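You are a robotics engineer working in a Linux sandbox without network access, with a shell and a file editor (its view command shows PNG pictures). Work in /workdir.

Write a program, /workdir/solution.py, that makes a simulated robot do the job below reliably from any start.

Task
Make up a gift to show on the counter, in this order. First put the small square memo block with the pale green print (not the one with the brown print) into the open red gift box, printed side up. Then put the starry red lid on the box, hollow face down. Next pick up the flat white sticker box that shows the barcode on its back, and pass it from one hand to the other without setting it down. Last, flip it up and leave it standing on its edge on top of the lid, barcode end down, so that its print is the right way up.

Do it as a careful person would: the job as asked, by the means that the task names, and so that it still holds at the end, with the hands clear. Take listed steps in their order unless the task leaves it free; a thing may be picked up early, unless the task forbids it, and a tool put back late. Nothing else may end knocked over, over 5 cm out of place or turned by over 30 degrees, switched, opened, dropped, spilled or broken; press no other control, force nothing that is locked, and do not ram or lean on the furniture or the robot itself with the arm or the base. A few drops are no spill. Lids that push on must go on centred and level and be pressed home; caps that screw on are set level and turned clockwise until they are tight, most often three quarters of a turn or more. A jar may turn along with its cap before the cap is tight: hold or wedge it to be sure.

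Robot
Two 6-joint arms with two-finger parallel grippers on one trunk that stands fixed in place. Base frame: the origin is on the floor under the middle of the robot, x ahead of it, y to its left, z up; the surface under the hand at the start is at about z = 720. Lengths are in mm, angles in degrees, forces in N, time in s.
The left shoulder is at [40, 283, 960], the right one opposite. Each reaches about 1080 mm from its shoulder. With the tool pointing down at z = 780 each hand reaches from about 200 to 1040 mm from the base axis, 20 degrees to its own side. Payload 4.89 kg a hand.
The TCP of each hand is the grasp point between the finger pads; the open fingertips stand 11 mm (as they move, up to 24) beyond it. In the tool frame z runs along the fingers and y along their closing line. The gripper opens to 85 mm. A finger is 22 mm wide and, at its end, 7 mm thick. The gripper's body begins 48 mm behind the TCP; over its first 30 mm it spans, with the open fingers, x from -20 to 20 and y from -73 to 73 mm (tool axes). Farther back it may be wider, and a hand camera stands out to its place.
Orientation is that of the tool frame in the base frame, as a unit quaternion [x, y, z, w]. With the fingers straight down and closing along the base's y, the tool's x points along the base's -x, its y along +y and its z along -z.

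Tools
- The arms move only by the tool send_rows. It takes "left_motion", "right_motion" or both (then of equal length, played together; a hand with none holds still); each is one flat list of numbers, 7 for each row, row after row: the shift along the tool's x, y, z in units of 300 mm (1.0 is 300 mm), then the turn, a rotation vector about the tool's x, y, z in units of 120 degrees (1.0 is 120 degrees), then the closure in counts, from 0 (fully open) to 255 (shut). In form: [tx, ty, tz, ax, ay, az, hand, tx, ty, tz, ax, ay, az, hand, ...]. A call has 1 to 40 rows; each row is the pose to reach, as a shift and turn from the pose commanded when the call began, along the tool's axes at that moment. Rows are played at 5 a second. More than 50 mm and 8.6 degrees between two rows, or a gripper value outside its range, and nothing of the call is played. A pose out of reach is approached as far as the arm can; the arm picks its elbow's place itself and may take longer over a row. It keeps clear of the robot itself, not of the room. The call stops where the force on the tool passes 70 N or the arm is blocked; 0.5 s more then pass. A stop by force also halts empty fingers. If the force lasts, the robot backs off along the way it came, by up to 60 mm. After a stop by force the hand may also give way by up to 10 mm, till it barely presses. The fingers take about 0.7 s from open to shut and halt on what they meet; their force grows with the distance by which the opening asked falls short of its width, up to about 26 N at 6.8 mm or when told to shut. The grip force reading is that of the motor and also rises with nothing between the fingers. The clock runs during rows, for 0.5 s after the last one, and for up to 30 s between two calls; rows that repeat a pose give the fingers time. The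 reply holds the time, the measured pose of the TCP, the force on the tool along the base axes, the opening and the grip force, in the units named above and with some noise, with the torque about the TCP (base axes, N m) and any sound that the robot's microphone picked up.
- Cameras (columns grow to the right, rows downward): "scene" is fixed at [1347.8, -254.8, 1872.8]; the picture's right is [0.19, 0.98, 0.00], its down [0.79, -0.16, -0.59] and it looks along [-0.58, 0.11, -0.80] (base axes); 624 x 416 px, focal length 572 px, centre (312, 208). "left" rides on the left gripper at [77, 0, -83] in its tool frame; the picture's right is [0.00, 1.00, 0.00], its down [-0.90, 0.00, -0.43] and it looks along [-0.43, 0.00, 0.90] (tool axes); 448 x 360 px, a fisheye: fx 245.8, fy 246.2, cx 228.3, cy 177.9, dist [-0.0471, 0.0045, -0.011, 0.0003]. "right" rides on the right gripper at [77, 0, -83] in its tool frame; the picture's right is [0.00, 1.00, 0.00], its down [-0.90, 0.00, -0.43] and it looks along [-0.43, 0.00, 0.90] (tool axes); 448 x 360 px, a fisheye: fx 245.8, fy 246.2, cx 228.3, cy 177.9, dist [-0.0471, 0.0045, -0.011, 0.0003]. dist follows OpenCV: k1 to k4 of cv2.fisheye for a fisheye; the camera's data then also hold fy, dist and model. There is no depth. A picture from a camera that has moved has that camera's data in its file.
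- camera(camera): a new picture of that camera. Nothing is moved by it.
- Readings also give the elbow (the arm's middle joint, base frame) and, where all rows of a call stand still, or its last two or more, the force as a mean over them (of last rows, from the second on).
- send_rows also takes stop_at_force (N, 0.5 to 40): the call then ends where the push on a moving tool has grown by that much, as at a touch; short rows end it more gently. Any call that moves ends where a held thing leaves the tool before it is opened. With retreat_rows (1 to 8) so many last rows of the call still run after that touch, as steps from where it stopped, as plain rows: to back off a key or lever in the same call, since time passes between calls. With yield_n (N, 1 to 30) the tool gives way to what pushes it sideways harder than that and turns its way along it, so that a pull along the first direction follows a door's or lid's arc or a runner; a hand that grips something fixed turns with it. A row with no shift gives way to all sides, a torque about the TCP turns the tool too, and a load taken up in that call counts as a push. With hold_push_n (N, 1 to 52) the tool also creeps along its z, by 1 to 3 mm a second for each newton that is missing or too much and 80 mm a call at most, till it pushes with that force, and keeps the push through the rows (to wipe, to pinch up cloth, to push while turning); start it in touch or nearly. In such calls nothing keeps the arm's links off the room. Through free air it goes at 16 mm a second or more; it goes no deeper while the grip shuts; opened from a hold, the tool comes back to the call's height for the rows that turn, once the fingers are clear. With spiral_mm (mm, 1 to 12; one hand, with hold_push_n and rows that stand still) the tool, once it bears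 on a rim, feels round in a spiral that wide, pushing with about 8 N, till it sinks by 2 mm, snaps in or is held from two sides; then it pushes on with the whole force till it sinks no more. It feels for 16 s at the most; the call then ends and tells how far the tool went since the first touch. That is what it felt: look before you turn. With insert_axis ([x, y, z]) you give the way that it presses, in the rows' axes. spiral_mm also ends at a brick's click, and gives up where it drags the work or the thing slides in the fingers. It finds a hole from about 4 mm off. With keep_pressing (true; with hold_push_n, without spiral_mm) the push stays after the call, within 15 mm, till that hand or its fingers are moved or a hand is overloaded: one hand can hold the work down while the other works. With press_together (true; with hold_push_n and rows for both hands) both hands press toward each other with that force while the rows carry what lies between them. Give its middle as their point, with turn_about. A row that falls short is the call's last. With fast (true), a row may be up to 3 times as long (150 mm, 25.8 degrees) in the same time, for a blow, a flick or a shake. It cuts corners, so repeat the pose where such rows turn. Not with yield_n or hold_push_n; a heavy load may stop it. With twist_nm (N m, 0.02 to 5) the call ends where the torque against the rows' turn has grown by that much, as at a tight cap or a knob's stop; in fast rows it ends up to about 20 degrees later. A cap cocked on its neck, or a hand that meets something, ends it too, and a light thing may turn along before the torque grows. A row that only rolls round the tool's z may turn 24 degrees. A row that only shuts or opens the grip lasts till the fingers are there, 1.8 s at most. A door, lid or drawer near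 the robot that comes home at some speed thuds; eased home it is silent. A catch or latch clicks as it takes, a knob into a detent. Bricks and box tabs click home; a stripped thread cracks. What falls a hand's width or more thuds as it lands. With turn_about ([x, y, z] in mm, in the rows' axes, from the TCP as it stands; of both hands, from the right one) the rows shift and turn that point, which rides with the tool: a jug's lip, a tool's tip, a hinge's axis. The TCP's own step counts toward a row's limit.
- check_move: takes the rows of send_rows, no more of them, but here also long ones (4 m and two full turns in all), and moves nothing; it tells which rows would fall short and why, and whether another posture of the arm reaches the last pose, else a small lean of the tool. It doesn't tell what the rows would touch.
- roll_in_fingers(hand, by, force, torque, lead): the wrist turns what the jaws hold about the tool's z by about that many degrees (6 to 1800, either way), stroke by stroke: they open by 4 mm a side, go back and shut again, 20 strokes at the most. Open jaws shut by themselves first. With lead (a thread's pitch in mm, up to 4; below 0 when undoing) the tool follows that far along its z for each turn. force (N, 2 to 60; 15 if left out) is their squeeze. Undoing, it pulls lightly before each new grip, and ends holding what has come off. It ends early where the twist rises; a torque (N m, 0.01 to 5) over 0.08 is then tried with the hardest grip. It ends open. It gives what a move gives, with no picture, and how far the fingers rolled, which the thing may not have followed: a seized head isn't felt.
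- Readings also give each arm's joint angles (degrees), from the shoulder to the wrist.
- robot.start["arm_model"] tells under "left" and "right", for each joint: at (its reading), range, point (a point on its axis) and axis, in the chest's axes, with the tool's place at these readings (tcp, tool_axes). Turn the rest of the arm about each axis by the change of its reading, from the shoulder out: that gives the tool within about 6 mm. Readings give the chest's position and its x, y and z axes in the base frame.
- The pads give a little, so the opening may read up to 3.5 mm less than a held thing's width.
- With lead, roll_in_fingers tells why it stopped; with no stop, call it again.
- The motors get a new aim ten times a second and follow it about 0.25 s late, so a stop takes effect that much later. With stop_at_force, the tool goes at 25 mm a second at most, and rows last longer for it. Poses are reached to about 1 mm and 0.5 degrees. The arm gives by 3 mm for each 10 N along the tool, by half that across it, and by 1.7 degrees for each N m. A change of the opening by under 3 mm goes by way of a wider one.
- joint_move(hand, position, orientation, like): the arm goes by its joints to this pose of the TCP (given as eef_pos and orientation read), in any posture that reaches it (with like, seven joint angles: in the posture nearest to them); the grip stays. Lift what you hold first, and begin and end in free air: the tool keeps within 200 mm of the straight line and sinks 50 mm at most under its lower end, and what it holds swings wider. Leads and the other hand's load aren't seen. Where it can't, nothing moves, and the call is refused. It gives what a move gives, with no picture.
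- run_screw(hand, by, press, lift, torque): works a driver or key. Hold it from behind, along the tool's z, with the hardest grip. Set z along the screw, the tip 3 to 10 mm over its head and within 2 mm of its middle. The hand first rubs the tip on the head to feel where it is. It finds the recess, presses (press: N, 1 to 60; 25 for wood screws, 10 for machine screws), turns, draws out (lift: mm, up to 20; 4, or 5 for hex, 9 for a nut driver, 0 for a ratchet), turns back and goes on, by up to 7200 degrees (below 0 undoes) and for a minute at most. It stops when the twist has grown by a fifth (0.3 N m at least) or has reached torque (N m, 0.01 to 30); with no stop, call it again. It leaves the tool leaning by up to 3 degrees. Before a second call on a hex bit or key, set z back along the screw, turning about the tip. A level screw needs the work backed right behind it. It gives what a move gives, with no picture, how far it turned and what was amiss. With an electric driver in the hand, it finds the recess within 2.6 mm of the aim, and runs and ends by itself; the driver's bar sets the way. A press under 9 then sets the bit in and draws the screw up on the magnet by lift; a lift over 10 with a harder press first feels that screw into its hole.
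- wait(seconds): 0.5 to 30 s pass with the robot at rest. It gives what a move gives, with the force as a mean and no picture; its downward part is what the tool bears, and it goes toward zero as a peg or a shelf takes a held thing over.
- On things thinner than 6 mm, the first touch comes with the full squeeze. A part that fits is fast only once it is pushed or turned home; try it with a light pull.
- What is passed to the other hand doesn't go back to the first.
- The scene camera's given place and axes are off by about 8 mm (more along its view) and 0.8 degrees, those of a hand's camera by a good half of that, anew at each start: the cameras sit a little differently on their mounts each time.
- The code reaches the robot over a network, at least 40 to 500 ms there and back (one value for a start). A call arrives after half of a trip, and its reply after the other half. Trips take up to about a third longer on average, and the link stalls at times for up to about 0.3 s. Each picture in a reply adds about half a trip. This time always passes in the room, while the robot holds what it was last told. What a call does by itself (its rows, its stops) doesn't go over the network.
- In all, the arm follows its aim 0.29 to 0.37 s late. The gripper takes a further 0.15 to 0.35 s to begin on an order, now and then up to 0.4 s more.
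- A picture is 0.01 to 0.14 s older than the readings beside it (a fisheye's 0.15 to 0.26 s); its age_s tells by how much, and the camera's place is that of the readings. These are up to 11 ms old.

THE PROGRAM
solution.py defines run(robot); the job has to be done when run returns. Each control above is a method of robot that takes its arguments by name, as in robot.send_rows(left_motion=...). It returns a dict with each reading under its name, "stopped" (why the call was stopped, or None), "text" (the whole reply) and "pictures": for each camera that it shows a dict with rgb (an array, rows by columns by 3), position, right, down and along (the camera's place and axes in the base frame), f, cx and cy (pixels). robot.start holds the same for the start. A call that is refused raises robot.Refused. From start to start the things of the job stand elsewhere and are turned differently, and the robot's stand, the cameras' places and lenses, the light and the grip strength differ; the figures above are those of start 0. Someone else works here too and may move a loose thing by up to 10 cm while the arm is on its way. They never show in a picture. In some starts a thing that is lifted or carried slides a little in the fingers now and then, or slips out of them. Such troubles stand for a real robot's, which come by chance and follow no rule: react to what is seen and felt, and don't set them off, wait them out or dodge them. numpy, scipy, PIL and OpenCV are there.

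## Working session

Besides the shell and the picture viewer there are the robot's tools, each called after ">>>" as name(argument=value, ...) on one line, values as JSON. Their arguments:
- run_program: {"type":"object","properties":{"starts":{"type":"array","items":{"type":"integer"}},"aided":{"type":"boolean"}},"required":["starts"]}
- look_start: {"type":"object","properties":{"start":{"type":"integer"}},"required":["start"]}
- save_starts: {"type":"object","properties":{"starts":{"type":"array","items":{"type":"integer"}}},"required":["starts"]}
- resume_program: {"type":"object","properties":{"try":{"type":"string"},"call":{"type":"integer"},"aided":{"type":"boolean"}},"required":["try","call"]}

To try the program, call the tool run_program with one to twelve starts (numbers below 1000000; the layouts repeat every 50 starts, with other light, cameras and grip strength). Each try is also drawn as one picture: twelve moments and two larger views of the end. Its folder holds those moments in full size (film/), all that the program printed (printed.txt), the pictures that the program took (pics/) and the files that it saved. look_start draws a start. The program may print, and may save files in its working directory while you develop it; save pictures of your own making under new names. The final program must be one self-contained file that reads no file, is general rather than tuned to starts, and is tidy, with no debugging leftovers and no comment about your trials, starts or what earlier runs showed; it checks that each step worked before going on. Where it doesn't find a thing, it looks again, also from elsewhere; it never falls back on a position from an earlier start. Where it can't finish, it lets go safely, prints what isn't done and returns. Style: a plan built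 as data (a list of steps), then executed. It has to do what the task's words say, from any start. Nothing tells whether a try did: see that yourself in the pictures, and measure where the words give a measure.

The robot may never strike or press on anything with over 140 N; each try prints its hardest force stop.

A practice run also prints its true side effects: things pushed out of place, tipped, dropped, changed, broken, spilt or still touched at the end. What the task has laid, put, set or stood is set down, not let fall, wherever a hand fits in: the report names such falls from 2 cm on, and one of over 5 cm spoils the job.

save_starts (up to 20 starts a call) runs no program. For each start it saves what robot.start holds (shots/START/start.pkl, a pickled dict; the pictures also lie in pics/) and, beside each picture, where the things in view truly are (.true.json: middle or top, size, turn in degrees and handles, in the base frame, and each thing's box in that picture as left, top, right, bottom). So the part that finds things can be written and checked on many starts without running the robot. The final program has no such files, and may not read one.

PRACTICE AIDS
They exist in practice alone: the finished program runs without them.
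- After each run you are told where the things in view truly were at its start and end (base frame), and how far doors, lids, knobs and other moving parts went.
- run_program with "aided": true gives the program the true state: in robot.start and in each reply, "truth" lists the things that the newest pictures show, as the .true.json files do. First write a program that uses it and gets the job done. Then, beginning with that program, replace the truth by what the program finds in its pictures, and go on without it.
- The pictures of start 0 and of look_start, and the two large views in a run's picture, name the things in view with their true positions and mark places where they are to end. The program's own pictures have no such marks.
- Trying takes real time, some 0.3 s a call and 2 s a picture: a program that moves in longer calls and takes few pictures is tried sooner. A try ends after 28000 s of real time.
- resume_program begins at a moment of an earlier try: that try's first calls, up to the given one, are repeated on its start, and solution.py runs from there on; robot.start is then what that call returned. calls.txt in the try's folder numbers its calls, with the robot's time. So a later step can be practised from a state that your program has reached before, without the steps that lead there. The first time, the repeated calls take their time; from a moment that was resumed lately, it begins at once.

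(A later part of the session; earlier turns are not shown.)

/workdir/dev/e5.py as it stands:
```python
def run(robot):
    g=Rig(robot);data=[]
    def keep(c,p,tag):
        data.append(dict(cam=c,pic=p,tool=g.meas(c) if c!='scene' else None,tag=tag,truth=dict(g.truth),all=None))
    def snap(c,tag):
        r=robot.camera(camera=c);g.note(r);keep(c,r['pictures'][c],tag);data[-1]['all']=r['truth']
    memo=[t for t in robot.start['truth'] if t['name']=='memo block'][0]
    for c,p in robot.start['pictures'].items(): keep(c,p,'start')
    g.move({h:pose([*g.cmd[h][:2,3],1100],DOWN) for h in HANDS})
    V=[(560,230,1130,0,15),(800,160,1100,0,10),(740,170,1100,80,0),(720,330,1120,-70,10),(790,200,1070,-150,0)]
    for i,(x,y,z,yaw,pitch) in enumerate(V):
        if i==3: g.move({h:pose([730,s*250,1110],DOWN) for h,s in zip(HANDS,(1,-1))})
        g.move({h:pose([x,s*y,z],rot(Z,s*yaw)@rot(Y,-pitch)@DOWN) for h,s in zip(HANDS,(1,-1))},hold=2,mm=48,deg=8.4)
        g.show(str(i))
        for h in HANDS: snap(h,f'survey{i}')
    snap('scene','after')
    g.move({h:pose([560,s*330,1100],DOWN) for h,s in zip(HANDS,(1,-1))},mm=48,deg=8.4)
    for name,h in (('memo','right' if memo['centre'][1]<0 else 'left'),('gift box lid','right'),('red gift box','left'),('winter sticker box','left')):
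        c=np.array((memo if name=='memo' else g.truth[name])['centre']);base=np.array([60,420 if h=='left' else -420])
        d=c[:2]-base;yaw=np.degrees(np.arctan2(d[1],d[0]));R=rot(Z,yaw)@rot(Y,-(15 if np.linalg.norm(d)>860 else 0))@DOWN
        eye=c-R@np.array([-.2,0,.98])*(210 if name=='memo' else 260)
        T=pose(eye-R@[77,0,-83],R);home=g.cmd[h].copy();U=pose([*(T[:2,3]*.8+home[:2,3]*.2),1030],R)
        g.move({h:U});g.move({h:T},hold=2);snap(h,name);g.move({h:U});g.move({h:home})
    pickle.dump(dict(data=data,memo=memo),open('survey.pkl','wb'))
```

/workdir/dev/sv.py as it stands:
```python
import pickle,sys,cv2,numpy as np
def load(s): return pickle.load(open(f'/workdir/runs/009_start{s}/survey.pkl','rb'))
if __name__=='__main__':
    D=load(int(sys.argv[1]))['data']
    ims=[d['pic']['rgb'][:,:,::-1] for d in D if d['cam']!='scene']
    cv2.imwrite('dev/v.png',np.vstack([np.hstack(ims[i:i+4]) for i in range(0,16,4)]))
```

View /workdir/dev/v.png

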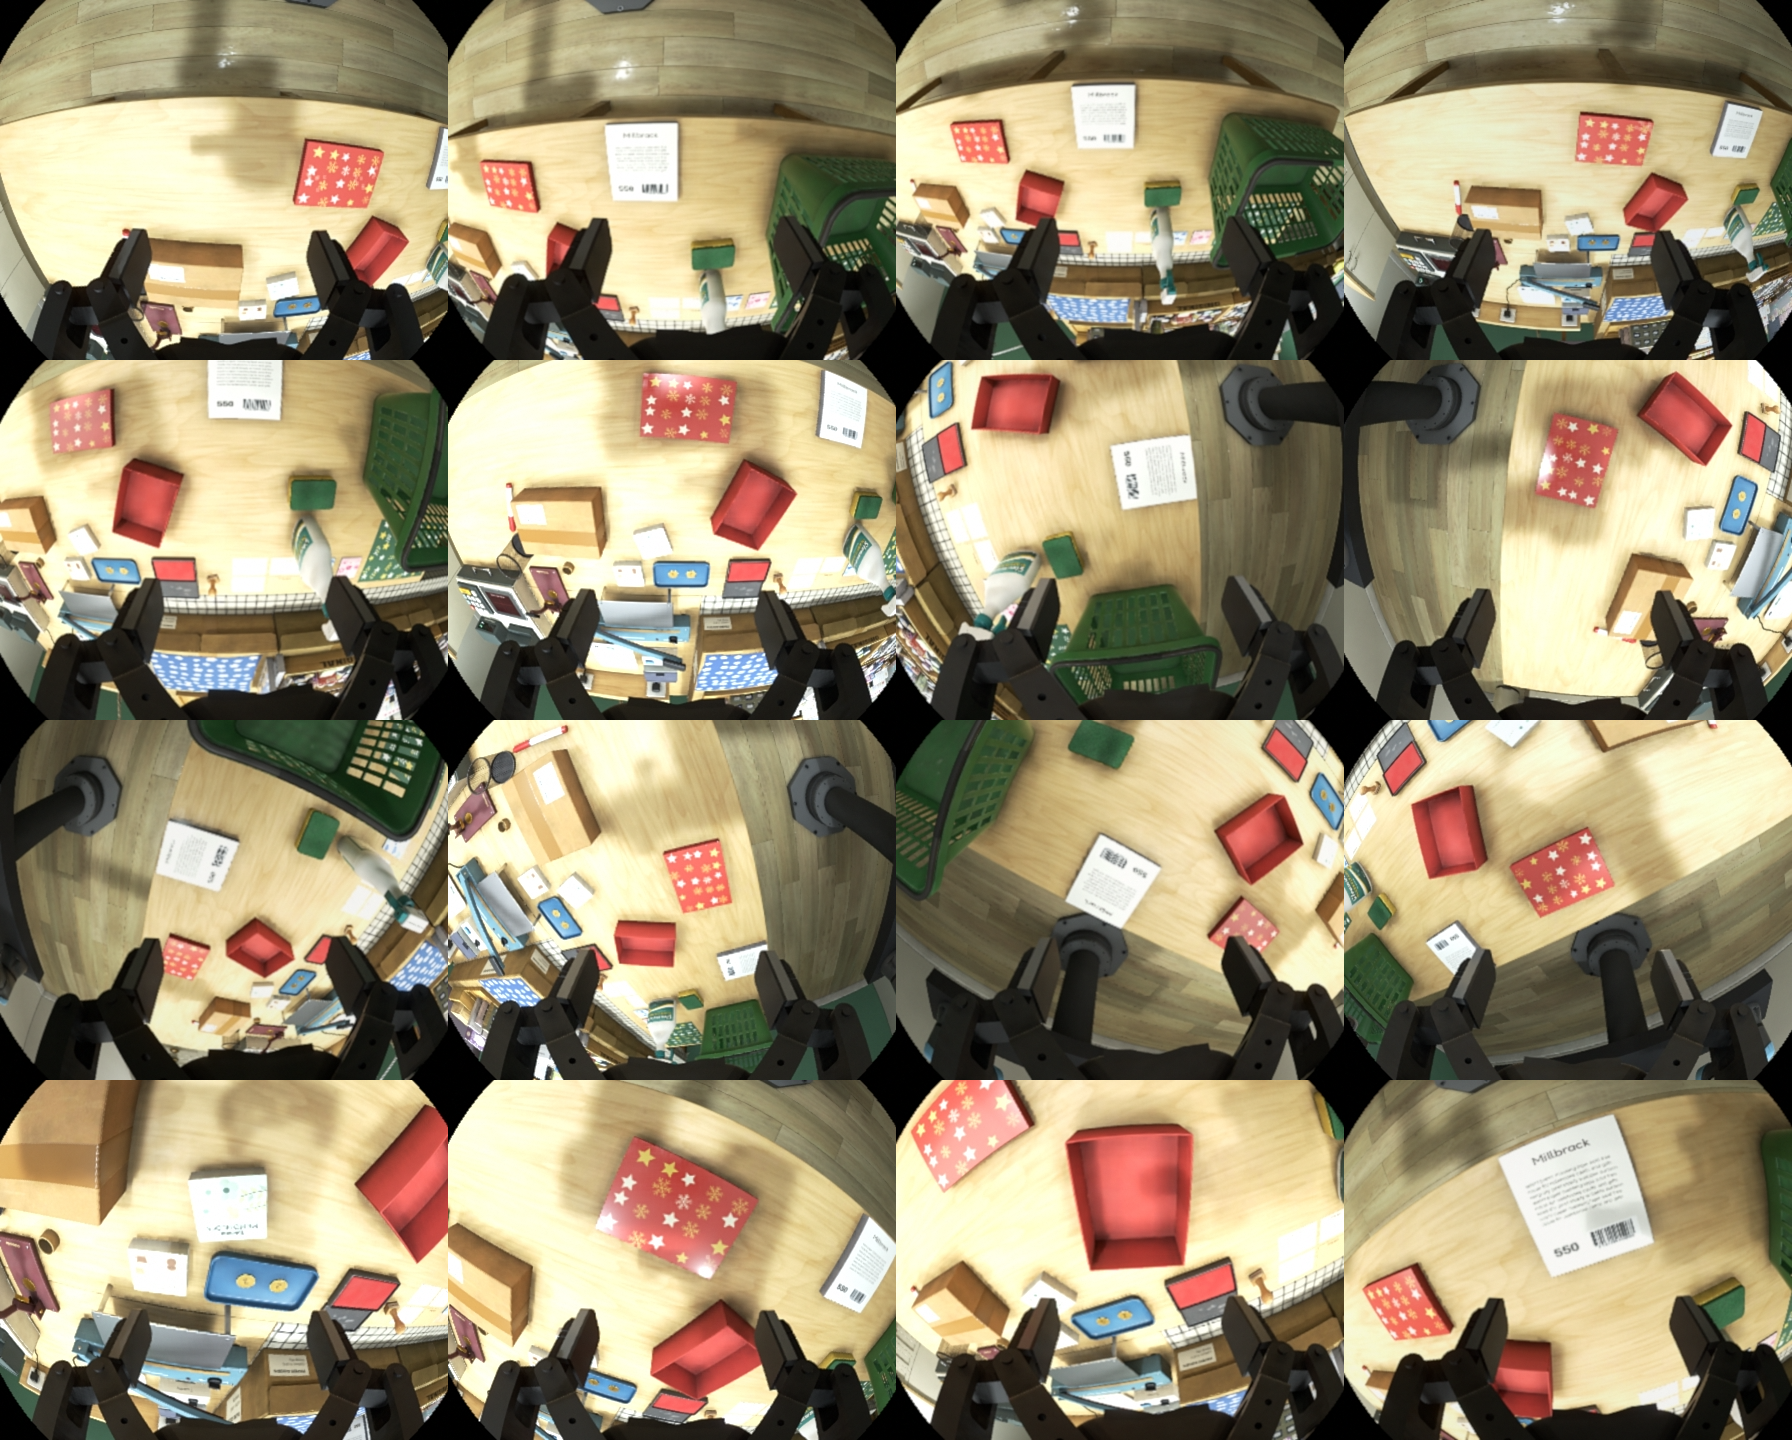

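```bash
mkdir -p /workdir/src; cd /workdir; cat > src/p1_geometry.py <<'E'
"""Makes up a gift on the counter with two arms.

The memo block goes into the gift box, the lid onto the box, and the sticker box is
passed from hand to hand and stood on the lid. The lid and the sticker box are wider
than a jaw: the lid is carried between both hands, and the sticker box is slid over the
counter's edge to be pinched there. Lengths are in mm, angles in degrees, forces in N.
"""
from dataclasses import dataclass
from itertools import product
from typing import Callable

import cv2
import numpy as np
from scipy import ndimage
from scipy.spatial.transform import Rotation

COUNTER = 720.0
MEMO, BOX, LID, STICKER = "memo block", "gift box", "lid", "sticker box"
# A thing's frame lies in its middle, z through its upper face. The sticker box's z goes
# through its back and its x toward the barcode end.
SIZE = {
    MEMO: np.array([70.0, 70.0, 22.0]),
    BOX: np.array([150.0, 110.0, 60.0]),
    LID: np.array([158.0, 118.0, 20.0]),
    STICKER: np.array([148.0, 125.0, 18.0]),
}
WALL = 2.0


class Trouble(Exception):
    """Something did not go as planned; the step may be tried again."""


# ------------------------------------------------------------------------------ poses

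X, Y, Z = np.eye(3)
DOWN = np.diag([-1.0, 1.0, -1.0])


def unit(v):
    return v / np.maximum(np.linalg.norm(v, axis=-1, keepdims=True), 1e-9)


def dot(a, b):
    return np.sum(a * b, axis=-1)


def turn(axis, degrees):
    return Rotation.from_rotvec(np.multiply.outer(np.radians(degrees), axis)).as_matrix()


def pose(position=(0, 0, 0), axes=np.eye(3)):
    position, axes = np.asarray(position, float), np.asarray(axes, float)
    T = np.zeros(np.broadcast_shapes(position.shape[:-1], axes.shape[:-2]) + (4, 4))
    T[..., :3, :3], T[..., :3, 3], T[..., 3, 3] = axes, position, 1.0
    return T


def tool_pose(position, x, z):
    return pose(position, np.stack([x, np.cross(z, x), z], axis=-1))


def lying(name, x, y, yaw, on=COUNTER):
    return pose([x, y, on + SIZE[name][2] / 2], turn(Z, yaw))


def place(T):
    return T[..., :3, 3]


def heading(T):
    return np.degrees(np.arctan2(T[..., 1, 0], T[..., 0, 0]))


def inverse(T):
    return np.linalg.inv(T)


def shifted(T, by):
    return pose(place(T) + by, T[..., :3, :3])


def backed(T, distance):
    return shifted(T, -distance * T[..., :3, 2])


def nudged(T, step):
    """T shifted (mm) and turned (degrees) along its own axes."""
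    return T @ pose(step[:3], Rotation.from_rotvec(step[3:], degrees=True).as_matrix())


def carried(T, points):
    return points @ np.swapaxes(T[..., :3, :3], -1, -2) + T[..., None, :3, 3]


def apart(A, B):
    """Distance and angle between two poses."""
    angle = Rotation.from_matrix(A[:3, :3].T @ B[:3, :3]).magnitude()
    return np.linalg.norm(place(A) - place(B)), np.degrees(angle)


def between(A, B, shares):
    vector = Rotation.from_matrix(A[:3, :3].T @ B[:3, :3]).as_rotvec()
    axes = A[:3, :3] @ Rotation.from_rotvec(np.multiply.outer(shares, vector)).as_matrix()
    return pose(place(A) + np.multiply.outer(shares, place(B) - place(A)), axes)


def wrapped(degrees, period=360.0):
    return (degrees + period / 2) % period - period / 2


# ------------------------------------------------------------------------------- arms

HANDS = ("left", "right")
OTHER = {"left": "right", "right": "left"}
MIRROR = {"left": np.array([1.0, 1.0, 1.0]), "right": np.array([1.0, -1.0, 1.0])}
SHOULDER = np.array([60.0, 420.0, 960.0])
UPPER_ARM, FOREARM, WRIST_SIDE, WRIST_LINK, HAND_LENGTH = 425.0, 392.0, 134.0, 100.0, 242.1
JOINT_LOW = np.array([-160.0, -80.0, 18.0, -55.0, 20.0, -166.0])
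JOINT_HIGH = np.array([160.0, 102.0, 154.0, 258.0, 160.0, 166.0])
JAW = 85.0
CAMERA = np.array([77.0, 0.0, -83.0])


def arm_plane(swing):
    """The level directions along the left arm's plane and out of it."""
    c, s = np.cos(swing), np.sin(swing)
    return np.stack([c, -s, 0 * c], axis=-1), np.stack([s, c, 0 * c], axis=-1)


def joints(hand, T):
    """Joint angles for tool poses; out of reach the elbow comes out below zero."""
    m = MIRROR[hand]
    x, z = T[..., :3, 0] * m, T[..., :3, 2] * m
    wrist = place(T) * m - HAND_LENGTH * z - SHOULDER
    radius = np.maximum(np.hypot(wrist[..., 0], wrist[..., 1]), WRIST_SIDE)
    swing = -np.arctan2(wrist[..., 1], wrist[..., 0]) - np.arcsin(WRIST_SIDE / radius)
    ahead, out = arm_plane(swing)
    link = unit(np.cross(z, out))
    end = wrist - WRIST_LINK * link
    u, h = dot(end, ahead), end[..., 2]
    cosine = (u * u + h * h - UPPER_ARM**2 - FOREARM**2) / (2 * UPPER_ARM * FOREARM)
    elbow = np.arccos(np.clip(cosine, -1, 1))
    lift = np.arctan2(u, h) - np.arctan2(FOREARM * np.sin(elbow), UPPER_ARM + FOREARM * np.cos(elbow))
    pitch = lift + elbow + np.pi / 2 - np.arctan2(dot(link, ahead), link[..., 2])
    pitch = (pitch + 1.3) % (2 * np.pi) - 1.3
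    tilt = np.arccos(np.clip(-dot(z, out), -1, 1))
    roll = np.arctan2(dot(x, np.cross(z, link)), -dot(x, link))
    elbow = elbow - np.maximum(cosine - 1, 0)
    return np.degrees(np.stack([swing, lift, elbow, pitch, tilt, roll], axis=-1))


def joint_room(q):
    return np.minimum(q - JOINT_LOW, JOINT_HIGH - q).min(axis=-1)


def arm_frames(hand, q):
    """The tool's pose and balls (x, y, z, radius) that cover the arm."""
    swing, lift, bend, pitch, tilt, roll = np.moveaxis(np.radians(q), -1, 0)
    ahead, out = arm_plane(swing)

    def from_vertical(angle):
        return np.sin(angle)[..., None] * ahead + np.cos(angle)[..., None] * Z

    elbow = SHOULDER + UPPER_ARM * from_vertical(lift)
    end = elbow + FOREARM * from_vertical(lift + bend)
    link = from_vertical(lift + bend + np.pi / 2 - pitch)
    inner = end - WRIST_SIDE * out
    wrist = inner + WRIST_LINK * link
    z = -np.cos(tilt)[..., None] * out + np.sin(tilt)[..., None] * np.cross(out, link)
    x = -np.cos(roll)[..., None] * link + np.sin(roll)[..., None] * np.cross(z, link)
    limbs = [
        (SHOULDER - 138 * out, elbow - 138 * out, 6, 60),
        (elbow - 150 * out, elbow, 3, 66),
        (elbow, end, 8, 46),
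        (end + 15 * out, inner, 4, 46),
        (inner - 20 * link, wrist, 4, 46),
        (wrist - 20 * z, wrist + 70 * z, 3, 46),
    ]
    m = MIRROR[hand]
    centres = np.stack([a + (b - a) * s for a, b, n, _ in limbs for s in np.linspace(0, 1, n)], axis=-2) * m
    radii = np.concatenate([np.full(n, float(r)) for _, _, n, r in limbs])
    return tool_pose((wrist + HAND_LENGTH * z) * m, x * m, z * m), with_radii(centres, radii)


def with_radii(centres, radii):
    return np.concatenate([centres, np.broadcast_to(radii, centres.shape[:-1])[..., None]], axis=-1)


def moved_balls(T, balls):
    return with_radii(carried(T, balls[:, :3]), balls[:, 3])


def fingertip(opening):
    """How far the fingertips stand beyond the TCP."""
    return np.sqrt(57.15**2 - (opening / 2 - 5.9) ** 2) - 32.85


def gripper_balls(opening):
    h, t = opening / 2, fingertip(opening)
    finger = [
        (7, h + 3.7, t - 4, 4), (7, h + 3.7, t - 13, 4), (6, h + 7, t - 24, 7), (6, h + 8, t - 37, 8),
        (3, h + 20, t - 52, 12), (13, h - 3, t - 47, 7), (3, h / 2 + 38, -72, 14), (5, 20, -72, 18),
    ]
    balls = [(sx * x, sy * y, z, r) for x, y, z, r in finger for sx in (-1, 1) for sy in (-1, 1)]
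    balls += [(0, 0, -105, 40), (0, 0, -140, 42), (-45, 0, -115, 20), (50, 0, -110, 12), (74, 0, -92, 20)]
    return np.array(balls, float)


def thing_balls(name):
    """Balls that fill a flat thing."""
    a, b, r = SIZE[name] / 2
    xs, ys = (np.linspace(0.7 * r - s, s - 0.7 * r, int(s // 12) + 1) for s in (a, b))
    return np.array([(x, y, 0, r) for x in xs for y in ys])


def body_balls(hand, q, opening):
    T, arm = arm_frames(hand, q)
    return np.concatenate([moved_balls(T, gripper_balls(opening)), arm], axis=-2)


def gap_between(a, b):
    """The least gap between two sets of balls."""
    distance = np.linalg.norm(a[..., :, None, :3] - b[..., None, :, :3], axis=-1)
    return (distance - a[..., :, None, 3] - b[..., None, :, 3]).min(axis=(-1, -2))


def gap_to_block(balls, T, size):
    beyond = np.abs((balls[..., :3] - place(T)) @ T[:3, :3]) - np.asarray(size) / 2
    distance = np.linalg.norm(np.maximum(beyond, 0), axis=-1) + np.minimum(beyond.max(axis=-1), 0)
    return (distance - balls[..., 3]).min(axis=-1)
E
cat > dev/t1.py <<'E'
exec(open('src/p1_geometry.py').read())
rng=np.random.default_rng(0)
q=rng.uniform(JOINT_LOW,JOINT_HIGH,(1000,6));q[:,0]*=.4;q[:,1]=rng.uniform(0,60,1000)
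for h in HANDS:
    T,b=arm_frames(h,q);e=np.abs(joints(h,T)-q).max(1);print(h,np.percentile(e,[50,90,100]),b.shape)
T=pose([619.6,170.9,1000],Rotation.from_quat([0.453,0.785,-0.21,0.366]).as_matrix());print(joints('left',T),[-5.6,10.6,122.2,159.1,45.8,-54.8])
z=turn(Z,35)@X;x=-np.cross(Z,z);print(joints('right',tool_pose([487.2,145.8,736.2],x,z)),[45.6,80.9,92.6,263.0,100.4,-89.7])
E
python3 dev/t1.py
```

```text
left [2.84217094e-14 7.10542736e-14 2.70006240e-13] (1000, 28, 4)
right [2.84217094e-14 7.10542736e-14 2.70006240e-13] (1000, 28, 4)
[ -5.59792564  10.60455845 122.16972643 159.07731907  45.89381575
 -54.75941714] [-5.6, 10.6, 122.2, 159.1, 45.8, -54.8]
[ 45.74546101  81.12911544  92.19051068 263.31962612 100.74546101
 -90.        ] [45.6, 80.9, 92.6, 263.0, 100.4, -89.7]
```

```bash
cd /workdir; cat > src/p2_vision.py <<'E'


# --------------------------------------------------------------------------- pictures

FISHEYE_RIM = 0.97
FLAT = np.array([30.0, 30.0, 0.0, 0.0, 0.0, 20.0])
MOUNT_SPREAD = np.array([4.0, 4.0, 4.0, 0.5, 0.5, 0.5])


class View:
    """One picture. `mounts` holds each camera's correction, `cover` the balls in its way."""

    def __init__(self, camera, picture, mounts, cover):
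        self.camera, self.lens, self.mounts = camera, picture, mounts
        axes = np.stack([picture[k] for k in ("right", "down", "along")], axis=1)
        self.given = pose(picture["position"], Rotation.from_matrix(axes).as_matrix())
        self.rgb = np.asarray(picture["rgb"], np.float32)
        r, g, b = np.moveaxis(self.rgb, -1, 0)
        self.redness = np.minimum(r - 2 * g + b, 2 * (r - g)) / (r + 15)
        self.paleness = b / (np.maximum(r, g) + 8)
        self.clear = self.uncovered(cover)

    def frame(self, mount=None):
        return nudged(self.given, self.mounts[self.camera] if mount is None else mount)

    def project(self, points, mount=None):
        """Pixels of points; those outside the lens's field land far off the picture."""
        T, lens = self.frame(mount), self.lens
        p = (points - place(T)) @ T[:3, :3]
        off = np.maximum(np.hypot(p[..., 0], p[..., 1]), 1e-9)
        angle = np.minimum(np.arctan2(off, p[..., 2]), 1.4)
        if lens.get("model") == "fisheye":
            radius = angle * np.polyval([*lens["dist"][::-1], 1.0], np.minimum(angle, 1.1) ** 2)
        else:
            radius = np.tan(angle)
        scale = [lens["f"], lens.get("fy", lens["f"])]
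        return p[..., :2] * (radius / off)[..., None] * scale + [lens["cx"], lens["cy"]]

    def uncovered(self, cover):
        lens, T = self.lens, self.frame()
        mask = np.ones(self.rgb.shape[:2], np.uint8)
        if lens.get("model") == "fisheye":
            rows, columns = np.indices(mask.shape)
            mask[np.hypot(columns - lens["cx"], rows - lens["cy"]) > FISHEYE_RIM * lens["f"] * 0.95] = 0
        rays = cover[:, :3] - place(T)
        ranges = np.linalg.norm(rays, axis=1)
        for pixel, ray, far, radius in zip(self.project(cover[:, :3]), rays, ranges, cover[:, 3]):
            if far > radius + 15 and ray @ T[:3, 2] > 0.3 * far:
                size = lens["f"] * np.arcsin(min((radius + 3) / far, 0.9)) + 2
                cv2.circle(mask, (int(pixel[0]), int(pixel[1])), int(size), 0, -1)
        mask[:2] = mask[-2:] = mask[:, :2] = mask[:, -2:] = 0
        return cv2.morphologyEx(mask, cv2.MORPH_OPEN, np.ones((11, 11), np.uint8)).astype(np.float32)

    @staticmethod
    def read(image, pixels):
        """The image's values at a two-dimensional array of pixels."""
        return cv2.remap(image, pixels.astype(np.float32), None, cv2.INTER_LINEAR)


# ------------------------------------------------------------------ fitting the things


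@dataclass
class Edges:
    """Points on a thing's edges (in its own frame) and where a picture shows them."""

    view: View
    points: np.ndarray
    normals: np.ndarray
    pixels: np.ndarray
    directions: np.ndarray
    sought: int

    def errors(self, T, mount=None):
        return dot(self.view.project(carried(T, self.points), mount) - self.pixels, self.normals)


def outline(name, eye):
    """Points and directions along the edges that stand out when seen from `eye`.

    These are the silhouette of a red thing and the border of a white thing's broad face.
    """
    half = SIZE[name] / 2
    points, directions = [np.zeros((0, 3))], [np.zeros((0, 3))]
    for along, first, second in ((0, 1, 2), (1, 0, 2), (2, 0, 1)):
        for s1, s2 in product((-1, 1), repeat=2):
            seen1, seen2 = s1 * eye[first] > half[first], s2 * eye[second] > half[second]
            if (seen1 != seen2) if name in (BOX, LID) else (seen2 and along != 2):
                p = np.zeros((int(half[along] // 3), 3))
                p[:, along] = np.linspace(5 - half[along], half[along] - 5, len(p))
                p[:, first], p[:, second] = s1 * half[first], s2 * half[second]
                points.append(p)
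                directions.append(np.tile(np.eye(3)[along], (len(p), 1)))
    return np.concatenate(points), np.concatenate(directions)


def find_edges(view, name, T, reach):
    """Seeks the thing's edges within `reach` pixels of where the pose T puts them."""
    eye = carried(inverse(T), place(view.frame())[None])[0]
    points, directions = outline(name, eye)
    if not len(points):
        return Edges(view, points, np.zeros((0, 2)), np.zeros((0, 2)), directions, 0)
    red = name in (BOX, LID)
    pixels = view.project(carried(T, points))
    normals = unit(view.project(carried(T, points + directions)) - pixels)[:, ::-1] * [1, -1]
    inward = points * ([0.9, 0.9, 0.9] if red else [0.9, 0.9, 1.0])
    normals *= np.sign(dot(normals, pixels - view.project(carried(T, inward))))[:, None]
    offsets = np.arange(-reach - 3, reach + 3.1, 0.5)
    lines = pixels[:, None] + offsets[:, None] * normals[:, None]
    visible = view.read(view.clear, lines).min(axis=1) > 0.99
    if red:
        tone = view.read(view.redness, lines)
        value = np.minimum(tone, 0.5)
        inner, outer = tone[:, :-8], tone[:, 8:]
        fitting = (inner > 0.2) & (outer < 0.25)
    else:
        tone, value = view.read(view.paleness, lines), view.read(view.rgb[..., 2], lines) / 160
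        fitting = (tone[:, :-8] > 0.68) & (value[:, :-8] > 0.45)
    fall = (value[:, :-2] - value[:, 2:])[:, 3:-3]
    offsets = offsets[4:-4]
    merit = np.where(fitting & (np.abs(offsets) <= reach), fall, 0) / (1 + (offsets / (1.5 * reach)) ** 2)
    best = np.clip(merit.argmax(axis=1), 2, len(offsets) - 3)
    rows = np.arange(len(best))
    window = best[:, None] + np.arange(-2, 3)
    weights = np.maximum(fall[rows[:, None], window] - 0.4 * fall[rows, best][:, None], 0) + 1e-9
    shift = (weights * offsets[window]).sum(axis=1) / weights.sum(axis=1)
    good = visible & (merit[rows, best] > (0.07 if red else 0.04))
    found = pixels + shift[:, None] * normals
    return Edges(view, points[good], normals[good], found[good], directions[good], int(visible.sum()))


def robust_fit(errors, spread, scale):
    """The parameters, each about `spread` from zero, that make errors(parameters) small."""
    x, free = np.zeros(len(spread)), np.flatnonzero(spread)
    e = errors(x)
    slopes = np.stack([(errors(0.01 * np.eye(len(x))[i]) - e) / 0.01 for i in free], axis=1)
    for _ in range(6):
        weights = 1 / (1 + (e / scale) ** 2)
        prior = 1 / spread[free] ** 2
        normal = slopes.T @ (slopes * weights[:, None]) + np.diag(prior)
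        x[free] -= np.linalg.solve(normal, slopes.T @ (weights * e) + prior * x[free])
        e = errors(x)
    return x


@dataclass
class Fit:
    """A fitted pose, the share of the visible outline that bears it out, and how firmly."""

    pose: np.ndarray
    support: float
    firmness: int

    @property
    def sure(self):
        return self.support > 0.6 and self.firmness >= 8


def judge(views, name, T):
    edges = [find_edges(view, name, T, 3) for view in views]
    held = np.concatenate([e.directions[np.abs(e.errors(T)) < 1.3] for e in edges])
    return Fit(T, len(held) / max(sum(e.sought for e in edges), 1), int(held.sum(axis=0)[:2].min()))


def fit_thing(views, name, T, spread=FLAT, reaches=(9, 5, 3, 2)):
    for reach in reaches:
        edges = [find_edges(view, name, T, reach) for view in views]

        def errors(step):
            return np.concatenate([e.errors(nudged(T, step)) for e in edges])

        T = nudged(T, robust_fit(errors, spread, reach / 4))
    return judge(views, name, T)


def calibrate(views, things, cameras, reaches):
    """Adjusts the cameras' mounts and the things' poses till all pictures agree."""
    mounts, names = views[0].mounts, list(things)
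    spread = np.concatenate([np.tile(MOUNT_SPREAD, len(cameras)), np.tile(FLAT, len(names)), [1.0, 1.0]])
    for reach in reaches:
        edges = [(name, find_edges(view, name, things[name], reach)) for name in names for view in views]

        def unpack(x):
            blocks = x[:-2].reshape(-1, 6)
            return ({c: mounts[c] + b for c, b in zip(cameras, blocks)},
                    {n: nudged(things[n], b) for n, b in zip(names, blocks[len(cameras):])})

        def errors(x):
            new_mounts, poses = unpack(x)
            bleed = {name: x[-1 if name in (BOX, LID) else -2] for name in names}
            drift = [new_mounts[c] / MOUNT_SPREAD for c in cameras]
            return np.concatenate(
                [e.errors(poses[n], new_mounts.get(e.view.camera)) + bleed[n] for n, e in edges] + drift)

        new_mounts, poses = unpack(robust_fit(errors, spread, reach / 4))
        mounts.update(new_mounts)
        things.update(poses)


# ------------------------------------------------------------------ finding the things

CELL = 4.0
AREA = (440.0, 1200.0, -700.0, 560.0)


def plan_grid(area, z, cell=CELL):
    x, y = np.meshgrid(np.arange(area[0], area[1], cell), np.arange(area[2], area[3], cell), indexing="ij")
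    return np.stack([x, y, np.full_like(x, z)], axis=-1)


def plan_view(views, grid, image_of):
    """The mean of the pictures as they fall on a level grid, and where any of them does."""
    total, weight = 0.0, 1e-6
    for view in views:
        pixels = view.project(grid)
        nearness = (400 / np.linalg.norm(grid - place(view.frame()), axis=-1)) ** 2
        share = view.read(view.clear, pixels) * nearness
        total, weight = total + share * view.read(image_of(view), pixels), weight + share
    return (total / weight).astype(np.float32), (weight > 0.02).astype(np.float32)


def oblong(size, yaw, grow):
    reach = int((np.hypot(*size[:2]) / 2 + 16) / CELL)
    cells = np.moveaxis(np.mgrid[-reach:reach + 1, -reach:reach + 1], 0, -1) * CELL
    beyond = (np.abs(cells @ turn(Z, yaw)[:2, :2]) - size[:2] / 2 - grow).max(axis=-1)
    return np.clip(0.5 - beyond / CELL, 0, 1).astype(np.float32)


def rough_places(views, name, area, on=COUNTER, count=4):
    """Poses where an oblong of the thing's size and colour stands out in the plan view."""
    size = SIZE[name]
    grid = plan_grid(area, on + size[2])
    if name in (BOX, LID):
        plan, seen = plan_view(views, grid, lambda v: np.clip((v.redness - 0.1) * 5, 0, 1))
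    else:
        plan, seen = plan_view(views, grid, lambda v: np.clip((v.paleness - 0.6) * 3, 0, 1)
                               * np.clip(v.rgb[..., 2] / 100 - 0.3, 0, 1))

    def mean(kernel):
        shown, total = (cv2.filter2D(m, -1, kernel, borderType=cv2.BORDER_CONSTANT) for m in (seen, plan * seen))
        return total / np.maximum(shown, 0.6 * kernel.sum())

    yaws = np.arange(0, 90 if name == MEMO else 180, 5)
    scores = np.stack([mean(oblong(size, yaw, -1) - oblong(size, yaw, -17))
                       - mean(oblong(size, yaw, 12) - oblong(size, yaw, 2))
                       + 0.3 * mean(oblong(size, yaw, -17)) for yaw in yaws])
    best, poses = scores.max(axis=0), []
    for _ in range(count):
        i, j = np.unravel_index(best.argmax(), best.shape)
        if best[i, j] < 0.2:
            break
        poses.append(lying(name, *grid[i, j, :2], yaws[scores[:, i, j].argmax()], on))
        best[np.linalg.norm(grid - grid[i, j], axis=-1) < 0.45 * size[1]] = 0
    return poses


def face_of(views, name, T, margin=4):
    """The thing's broad face as the nearest picture that shows most of it has it."""
    a, b, c = SIZE[name] / 2
    options = []
    for view in views:
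        eye = carried(inverse(T), place(view.frame())[None])[0]
        pixels = view.project(carried(T, plan_grid((margin - a, a - margin, margin - b, b - margin),
                                                   np.copysign(c, eye[2]), 1.0)))
        shown = view.read(view.clear, pixels) > 0.99
        sharpness = view.lens["f"] ** 2 * abs(eye[2]) / np.linalg.norm(eye) ** 3
        options.append((shown.mean() ** 4 * sharpness, view, pixels, shown))
    _, view, pixels, shown = max(options, key=lambda option: option[0])
    return view, pixels, shown
E
cat > dev/vt.py <<'E'
import sys,time,pickle
sys.path.insert(0,'dev')
exec(open('src/p1_geometry.py').read());exec(open('src/p2_vision.py').read())
from sv import load
TN={MEMO:'memo block',BOX:'red gift box',LID:'gift box lid',STICKER:'winter sticker box'}
def views_of(s):
    S=load(s);D=S['data'];mounts={c:np.zeros(6) for c in ('left','right','scene')}
    V=[]
    for d in D:
        tools={e['cam']:e['tool'] for e in D if e['tag']==d['tag'] and e['cam']!='scene'}
        if d['tag']=='after': tools={e['cam']:e['tool'] for e in D if e['tag']=='survey4'}
        cover=np.concatenate([body_balls(h,joints(h,T),85) for h,T in tools.items()])
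        v=View(d['cam'],d['pic'],mounts,cover);v.tag=d['tag'];V.append(v)
    truth={n:D[0]['truth'][t] for n,t in TN.items()};truth[MEMO]=S['memo']
    return V,truth
def err(n,T,t):
    yaw=t['yaw']+(90 if n==STICKER else 0)
    return np.round([*(place(T)[:2]-t['centre'][:2]),wrapped(heading(T)-yaw,90 if n==MEMO else 180)],1)
STARTS=(0,3,9,11,14,17,21,29)
if __name__=='__main__':
  for s in STARTS:
    V,truth=views_of(s);H=[v for v in V if v.tag.startswith('survey') or (v.tag=='start' and v.camera!='scene')]
    t=time.time();things={}
    for n in SIZE:
        F=[fit_thing(H,n,T) for T in rough_places(H,n,AREA)]
        print(s,n,' | '.join(f"{err(n,f.pose,truth[n])} {f.support:.2f}" for f in F))
        things[n]=min(F,key=lambda f:np.abs(err(n,f.pose,truth[n])).sum()).pose
    t1=time.time();calibrate(H,things,HANDS,(7,4,2,2));
    print('  cal',[ (err(n,T,truth[n]).tolist(),round(judge(H,n,T).support,2)) for n,T in things.items()],{c:V[0].mounts[c].round(1).tolist() for c in HANDS},round(t1-t,1),round(time.time()-t1,1))
    print('  close',[(err(n,(f:=fit_thing([v],n,things[n])).pose,truth[n]).tolist(),round(f.support,2)) for n,v in zip((MEMO,BOX,LID,STICKER),(V[-4],V[-2],V[-3],V[-1]))])
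    if s==3:break
E
python3 dev/vt.py
```

```text
0 memo block [-4.2 -5.3 -0.3] 0.38 | [ 227.  -263.3    4.8] 0.61 | [-180.   170.7   -0.7] 0.26 | [-259.1  171.3    0. ] 0.28
0 gift box [ 0.1 -5.7 -0.2] 0.39 | [  1.9 -50.7   0.8] 0.13 | [-1.1  8.9 -2.4] 0.22 | [-117.5 -403.4  -31.8] 0.21
0 lid [121.4 406.   31.1] 0.16 | [ 531.6 -112.8  -62. ] 0.23 | [ 2.  -1.9 -1.1] 0.25 | [124.  447.7  27.2] 0.12
0 sticker box [-1.2 -5.3 -0. ] 0.50 | [443.4  49.2  89.7] 0.37 | [ 454.8 -324.3  -89.2] 0.31 | [54.2 -5.5 -0.3] 0.24
  cal [([-0.9, -0.2, 0.2], 0.91), ([-0.6, -0.1, 0.3], 0.98), ([-0.5, -0.6, -0.0], 0.72), ([-1.0, 0.0, -0.0], 1.0)] {'left': [3.4, 1.8, -0.5, 0.2, 0.3, 0.1], 'right': [3.7, -4.7, -2.7, 0.5, 0.2, 0.3]} 8.8 1.2
  close [([-0.8, 0.5, 0.2], 1.0), ([-0.9, 0.9, 0.2], 0.99), ([-1.1, -0.0, -0.0], 0.79), ([-0.5, 0.3, -0.1], 1.0)]
3 memo block [-0.9 -0.5 -0.3] 0.76 | [ 134.3 -373.1  -36.6] 0.76 | [-346.5   63.4  -40.1] 0.43 | [-270.6   62.6  -40.6] 0.46
3 gift box [ 1.8  2.4 -0. ] 0.73 | [-34.4  15.7   0.1] 0.28 | [ -6.9 -21.   -0.4] 0.24 | [32.  -8.4  0.3] 0.28
3 lid [-137.1  175.8  -39.4] 0.28 | [ 1.4 -0.3 -0.1] 0.70 | [266.  202.3 -22.7] 0.32 | [-182.2  191.3  -39.4] 0.12
3 sticker box [ 0.2 -0.2 -0. ] 0.79 | [ 462.3 -330.5  -89.8] 0.37 | [ 4.556e+02  4.000e+01 -1.000e-01] 0.33 | [ 469.  -423.8  -84.6] 0.36
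  cal [([-0.0, -0.9, -0.1], 1.0), ([0.7, 0.2, -0.2], 0.97), ([0.9, -0.9, 0.1], 0.85), ([0.2, -0.7, -0.1], 1.0)] {'left': [0.6, 2.0, -2.3, 0.1, -0.2, -0.1], 'right': [1.9, -1.4, 8.5, 0.1, 0.1, -0.3]} 7.2 1.0
  close [([0.2, -0.5, -0.1], 1.0), ([0.5, 0.1, -0.2], 1.0), ([1.1, 0.2, 0.1], 0.84), ([0.9, -0.5, 0.0], 1.0)]
```

```bash
cd /workdir; cat > dev/vt2.py <<'E'
exec(open('dev/vt.py').read().split("if __name__")[0])
rows=[];cache={}
for s in STARTS:
    V,truth=views_of(s);H=[v for v in V if v.tag.startswith('survey') or (v.tag=='start' and v.camera!='scene')]
    things={n:lying(n,*t['centre'][:2],t['yaw']+(90 if n==STICKER else 0)) for n,t in truth.items()}
    calibrate(H,things,HANDS,(9,5,3,2))
    calibrate(H+[v for v in V if v.camera=='scene'],things,('scene',),(16,9,5,3,2))
    print(s,[ (err(n,T,truth[n]).tolist(),round(judge(H,n,T).support,2),round(judge([V[0]],n,T).support,2)) for n,T in things.items()])
    cache[s]=(dict(V[0].mounts),things)
    o=np.array(truth[STICKER]['centre'][:2])-[641,230];brown=fit_thing(H,MEMO,lying(MEMO,*(o+[1078,-230]),-86)).pose
    row=[]
    for T in (things[MEMO],brown):
        for vs in ([V[-4]],H,[V[0]],[v for v in H if v.camera=='left'],[v for v in H if v.camera=='right']):
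            v,px,sh=face_of(vs,MEMO,T);row.append(cv2.resize(v.read(v.rgb,px)*sh[...,None],(124,124)))
    rows.append(np.hstack(row))
pickle.dump(cache,open('dev/cal.pkl','wb'))
cv2.imwrite('dev/v.png',np.vstack(rows)[:,:,::-1])
E
python3 dev/vt2.py
```

```text
0 [([-0.8, -0.3, 0.2], 0.92, 1.0), ([-0.6, -0.1, 0.3], 0.98, 1.0), ([-0.5, -0.4, 0.0], 0.71, 0.99), ([-1.1, 0.0, -0.0], 1.0, 1.0)]
3 [([0.2, -0.8, -0.1], 1.0, 1.0), ([0.7, 0.1, -0.1], 0.97, 1.0), ([0.8, -0.8, 0.1], 0.85, 0.99), ([0.2, -0.6, -0.0], 1.0, 1.0)]
9 [([0.0, -0.4, -0.2], 1.0, 1.0), ([-0.6, 0.2, 0.5], 0.97, 1.0), ([0.8, -1.3, 0.6], 0.86, 0.99), ([-0.6, -0.2, 0.0], 1.0, 1.0)]
11 [([-0.0, -0.0, 0.2], 1.0, 1.0), ([-0.0, 0.3, -0.1], 0.87, 0.92), ([0.5, 0.1, -0.4], 0.88, 0.97), ([-0.1, 0.0, 0.1], 1.0, 1.0)]
14 [([-0.9, 0.2, -0.2], 1.0, 1.0), ([-0.2, -0.1, -0.6], 0.94, 1.0), ([-0.0, -0.1, -0.1], 0.89, 0.98), ([-0.5, 0.3, -0.1], 1.0, 1.0)]
17 [([-0.0, -0.4, 0.0], 1.0, 1.0), ([0.5, -0.3, 0.0], 0.98, 0.94), ([1.0, -0.3, 0.3], 0.88, 0.92), ([0.1, -0.2, 0.0], 1.0, 1.0)]
21 [([-1.3, -0.8, 0.1], 0.93, 1.0), ([-1.1, 0.1, 0.3], 0.9, 1.0), ([-0.8, -0.8, 0.1], 0.71, 0.93), ([-0.9, -0.4, -0.0], 1.0, 0.84)]
29 [([-0.4, -0.3, -0.3], 0.97, 1.0), ([0.1, 0.2, 0.2], 0.99, 1.0), ([0.5, 0.4, 0.4], 0.74, 0.95), ([-0.0, -0.4, -0.1], 1.0, 1.0)][ WARN:0@24.002] global loadsave.cpp:1063 imwrite_ Unsupported depth image for selected encoder is fallbacked to CV_8U.
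```

View /workdir/dev/v.png

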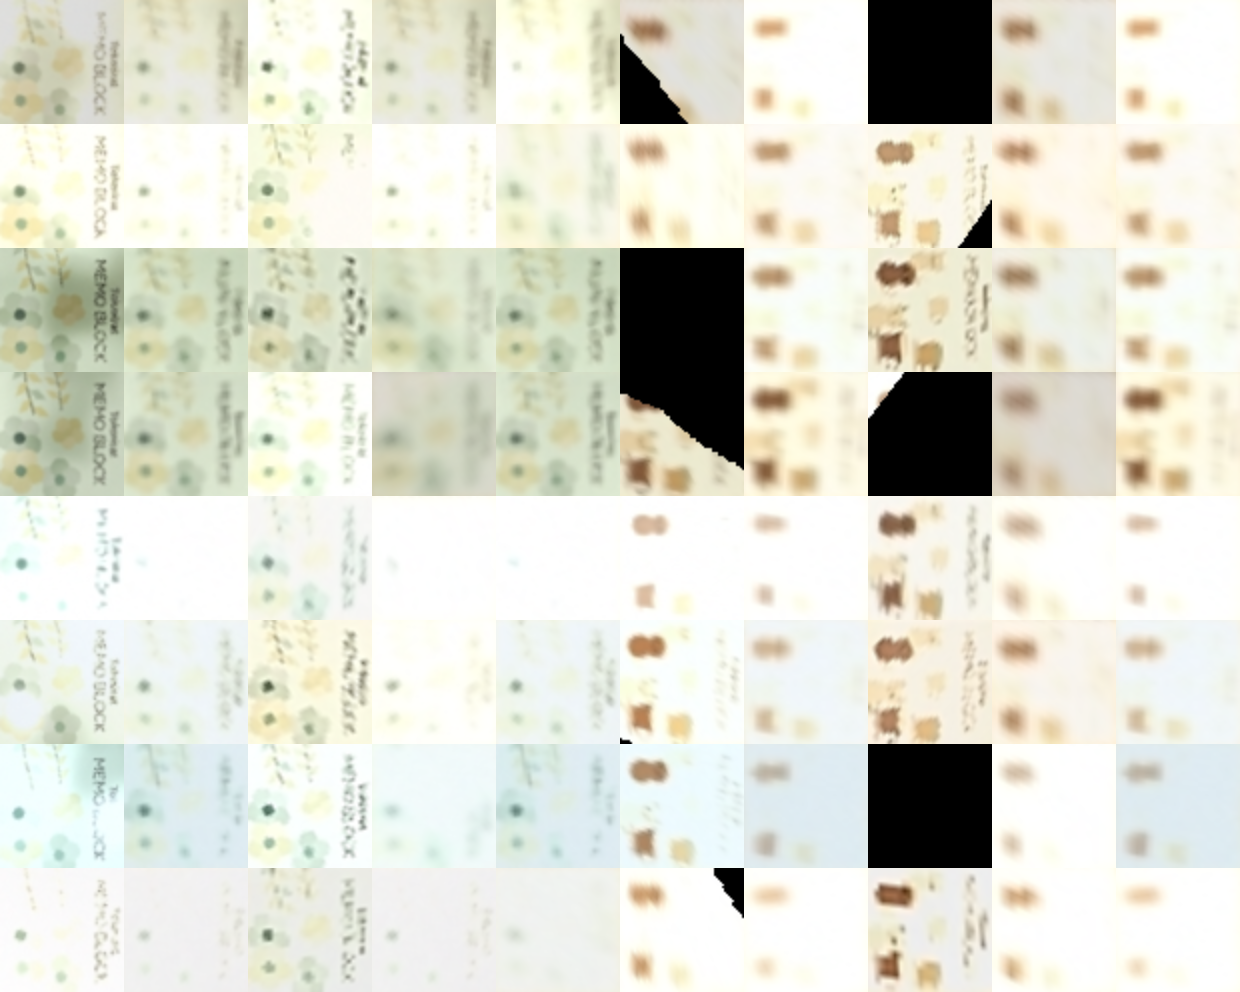

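```bash
cd /workdir; cat > dev/vt3.py <<'E'
exec(open('dev/vt.py').read().split("if __name__")[0])
cache=pickle.load(open('dev/cal.pkl','rb'));tiles=[]
for s in STARTS:
    V,truth=views_of(s);V[0].mounts.update(cache[s][0]);o=np.array(truth[STICKER]['centre'][:2])-[641,230]
    for v in (V[6],V[10]):
        im=np.full((220,256*1+40,3),255,np.uint8)
        def pts(grid):
            px=v.project(grid);ok=v.read(v.clear,px)>.99;return v.read(v.rgb,px)[ok]
        wood=pts(plan_grid((580+o[0],1000+o[0],-600+o[1],300+o[1]),720,7));par=pts(plan_grid((850+o[0],970+o[0],-460+o[1],-280+o[1]),790,4))
        for P,c1,c2 in ((wood,(150,150,255),(255,170,120)),(par,(0,0,120),(120,0,0))):
            for r,g,b in P:
                im[int(np.clip(220-r/(g+1)*120,0,219)),int(g)]=c1;im[int(np.clip(220-b/(g+1)*120,0,219)),int(g)]=c2
        cv2.putText(im,str(s),(3,15),0,.5,(0,0,0));im[:,-1]=0;im[-1]=0;tiles.append(im)
cv2.imwrite('dev/v.png',np.vstack([np.hstack(tiles[i:i+4]) for i in range(0,16,4)]))
E
python3 dev/vt3.py
```

```text
(no output)
```

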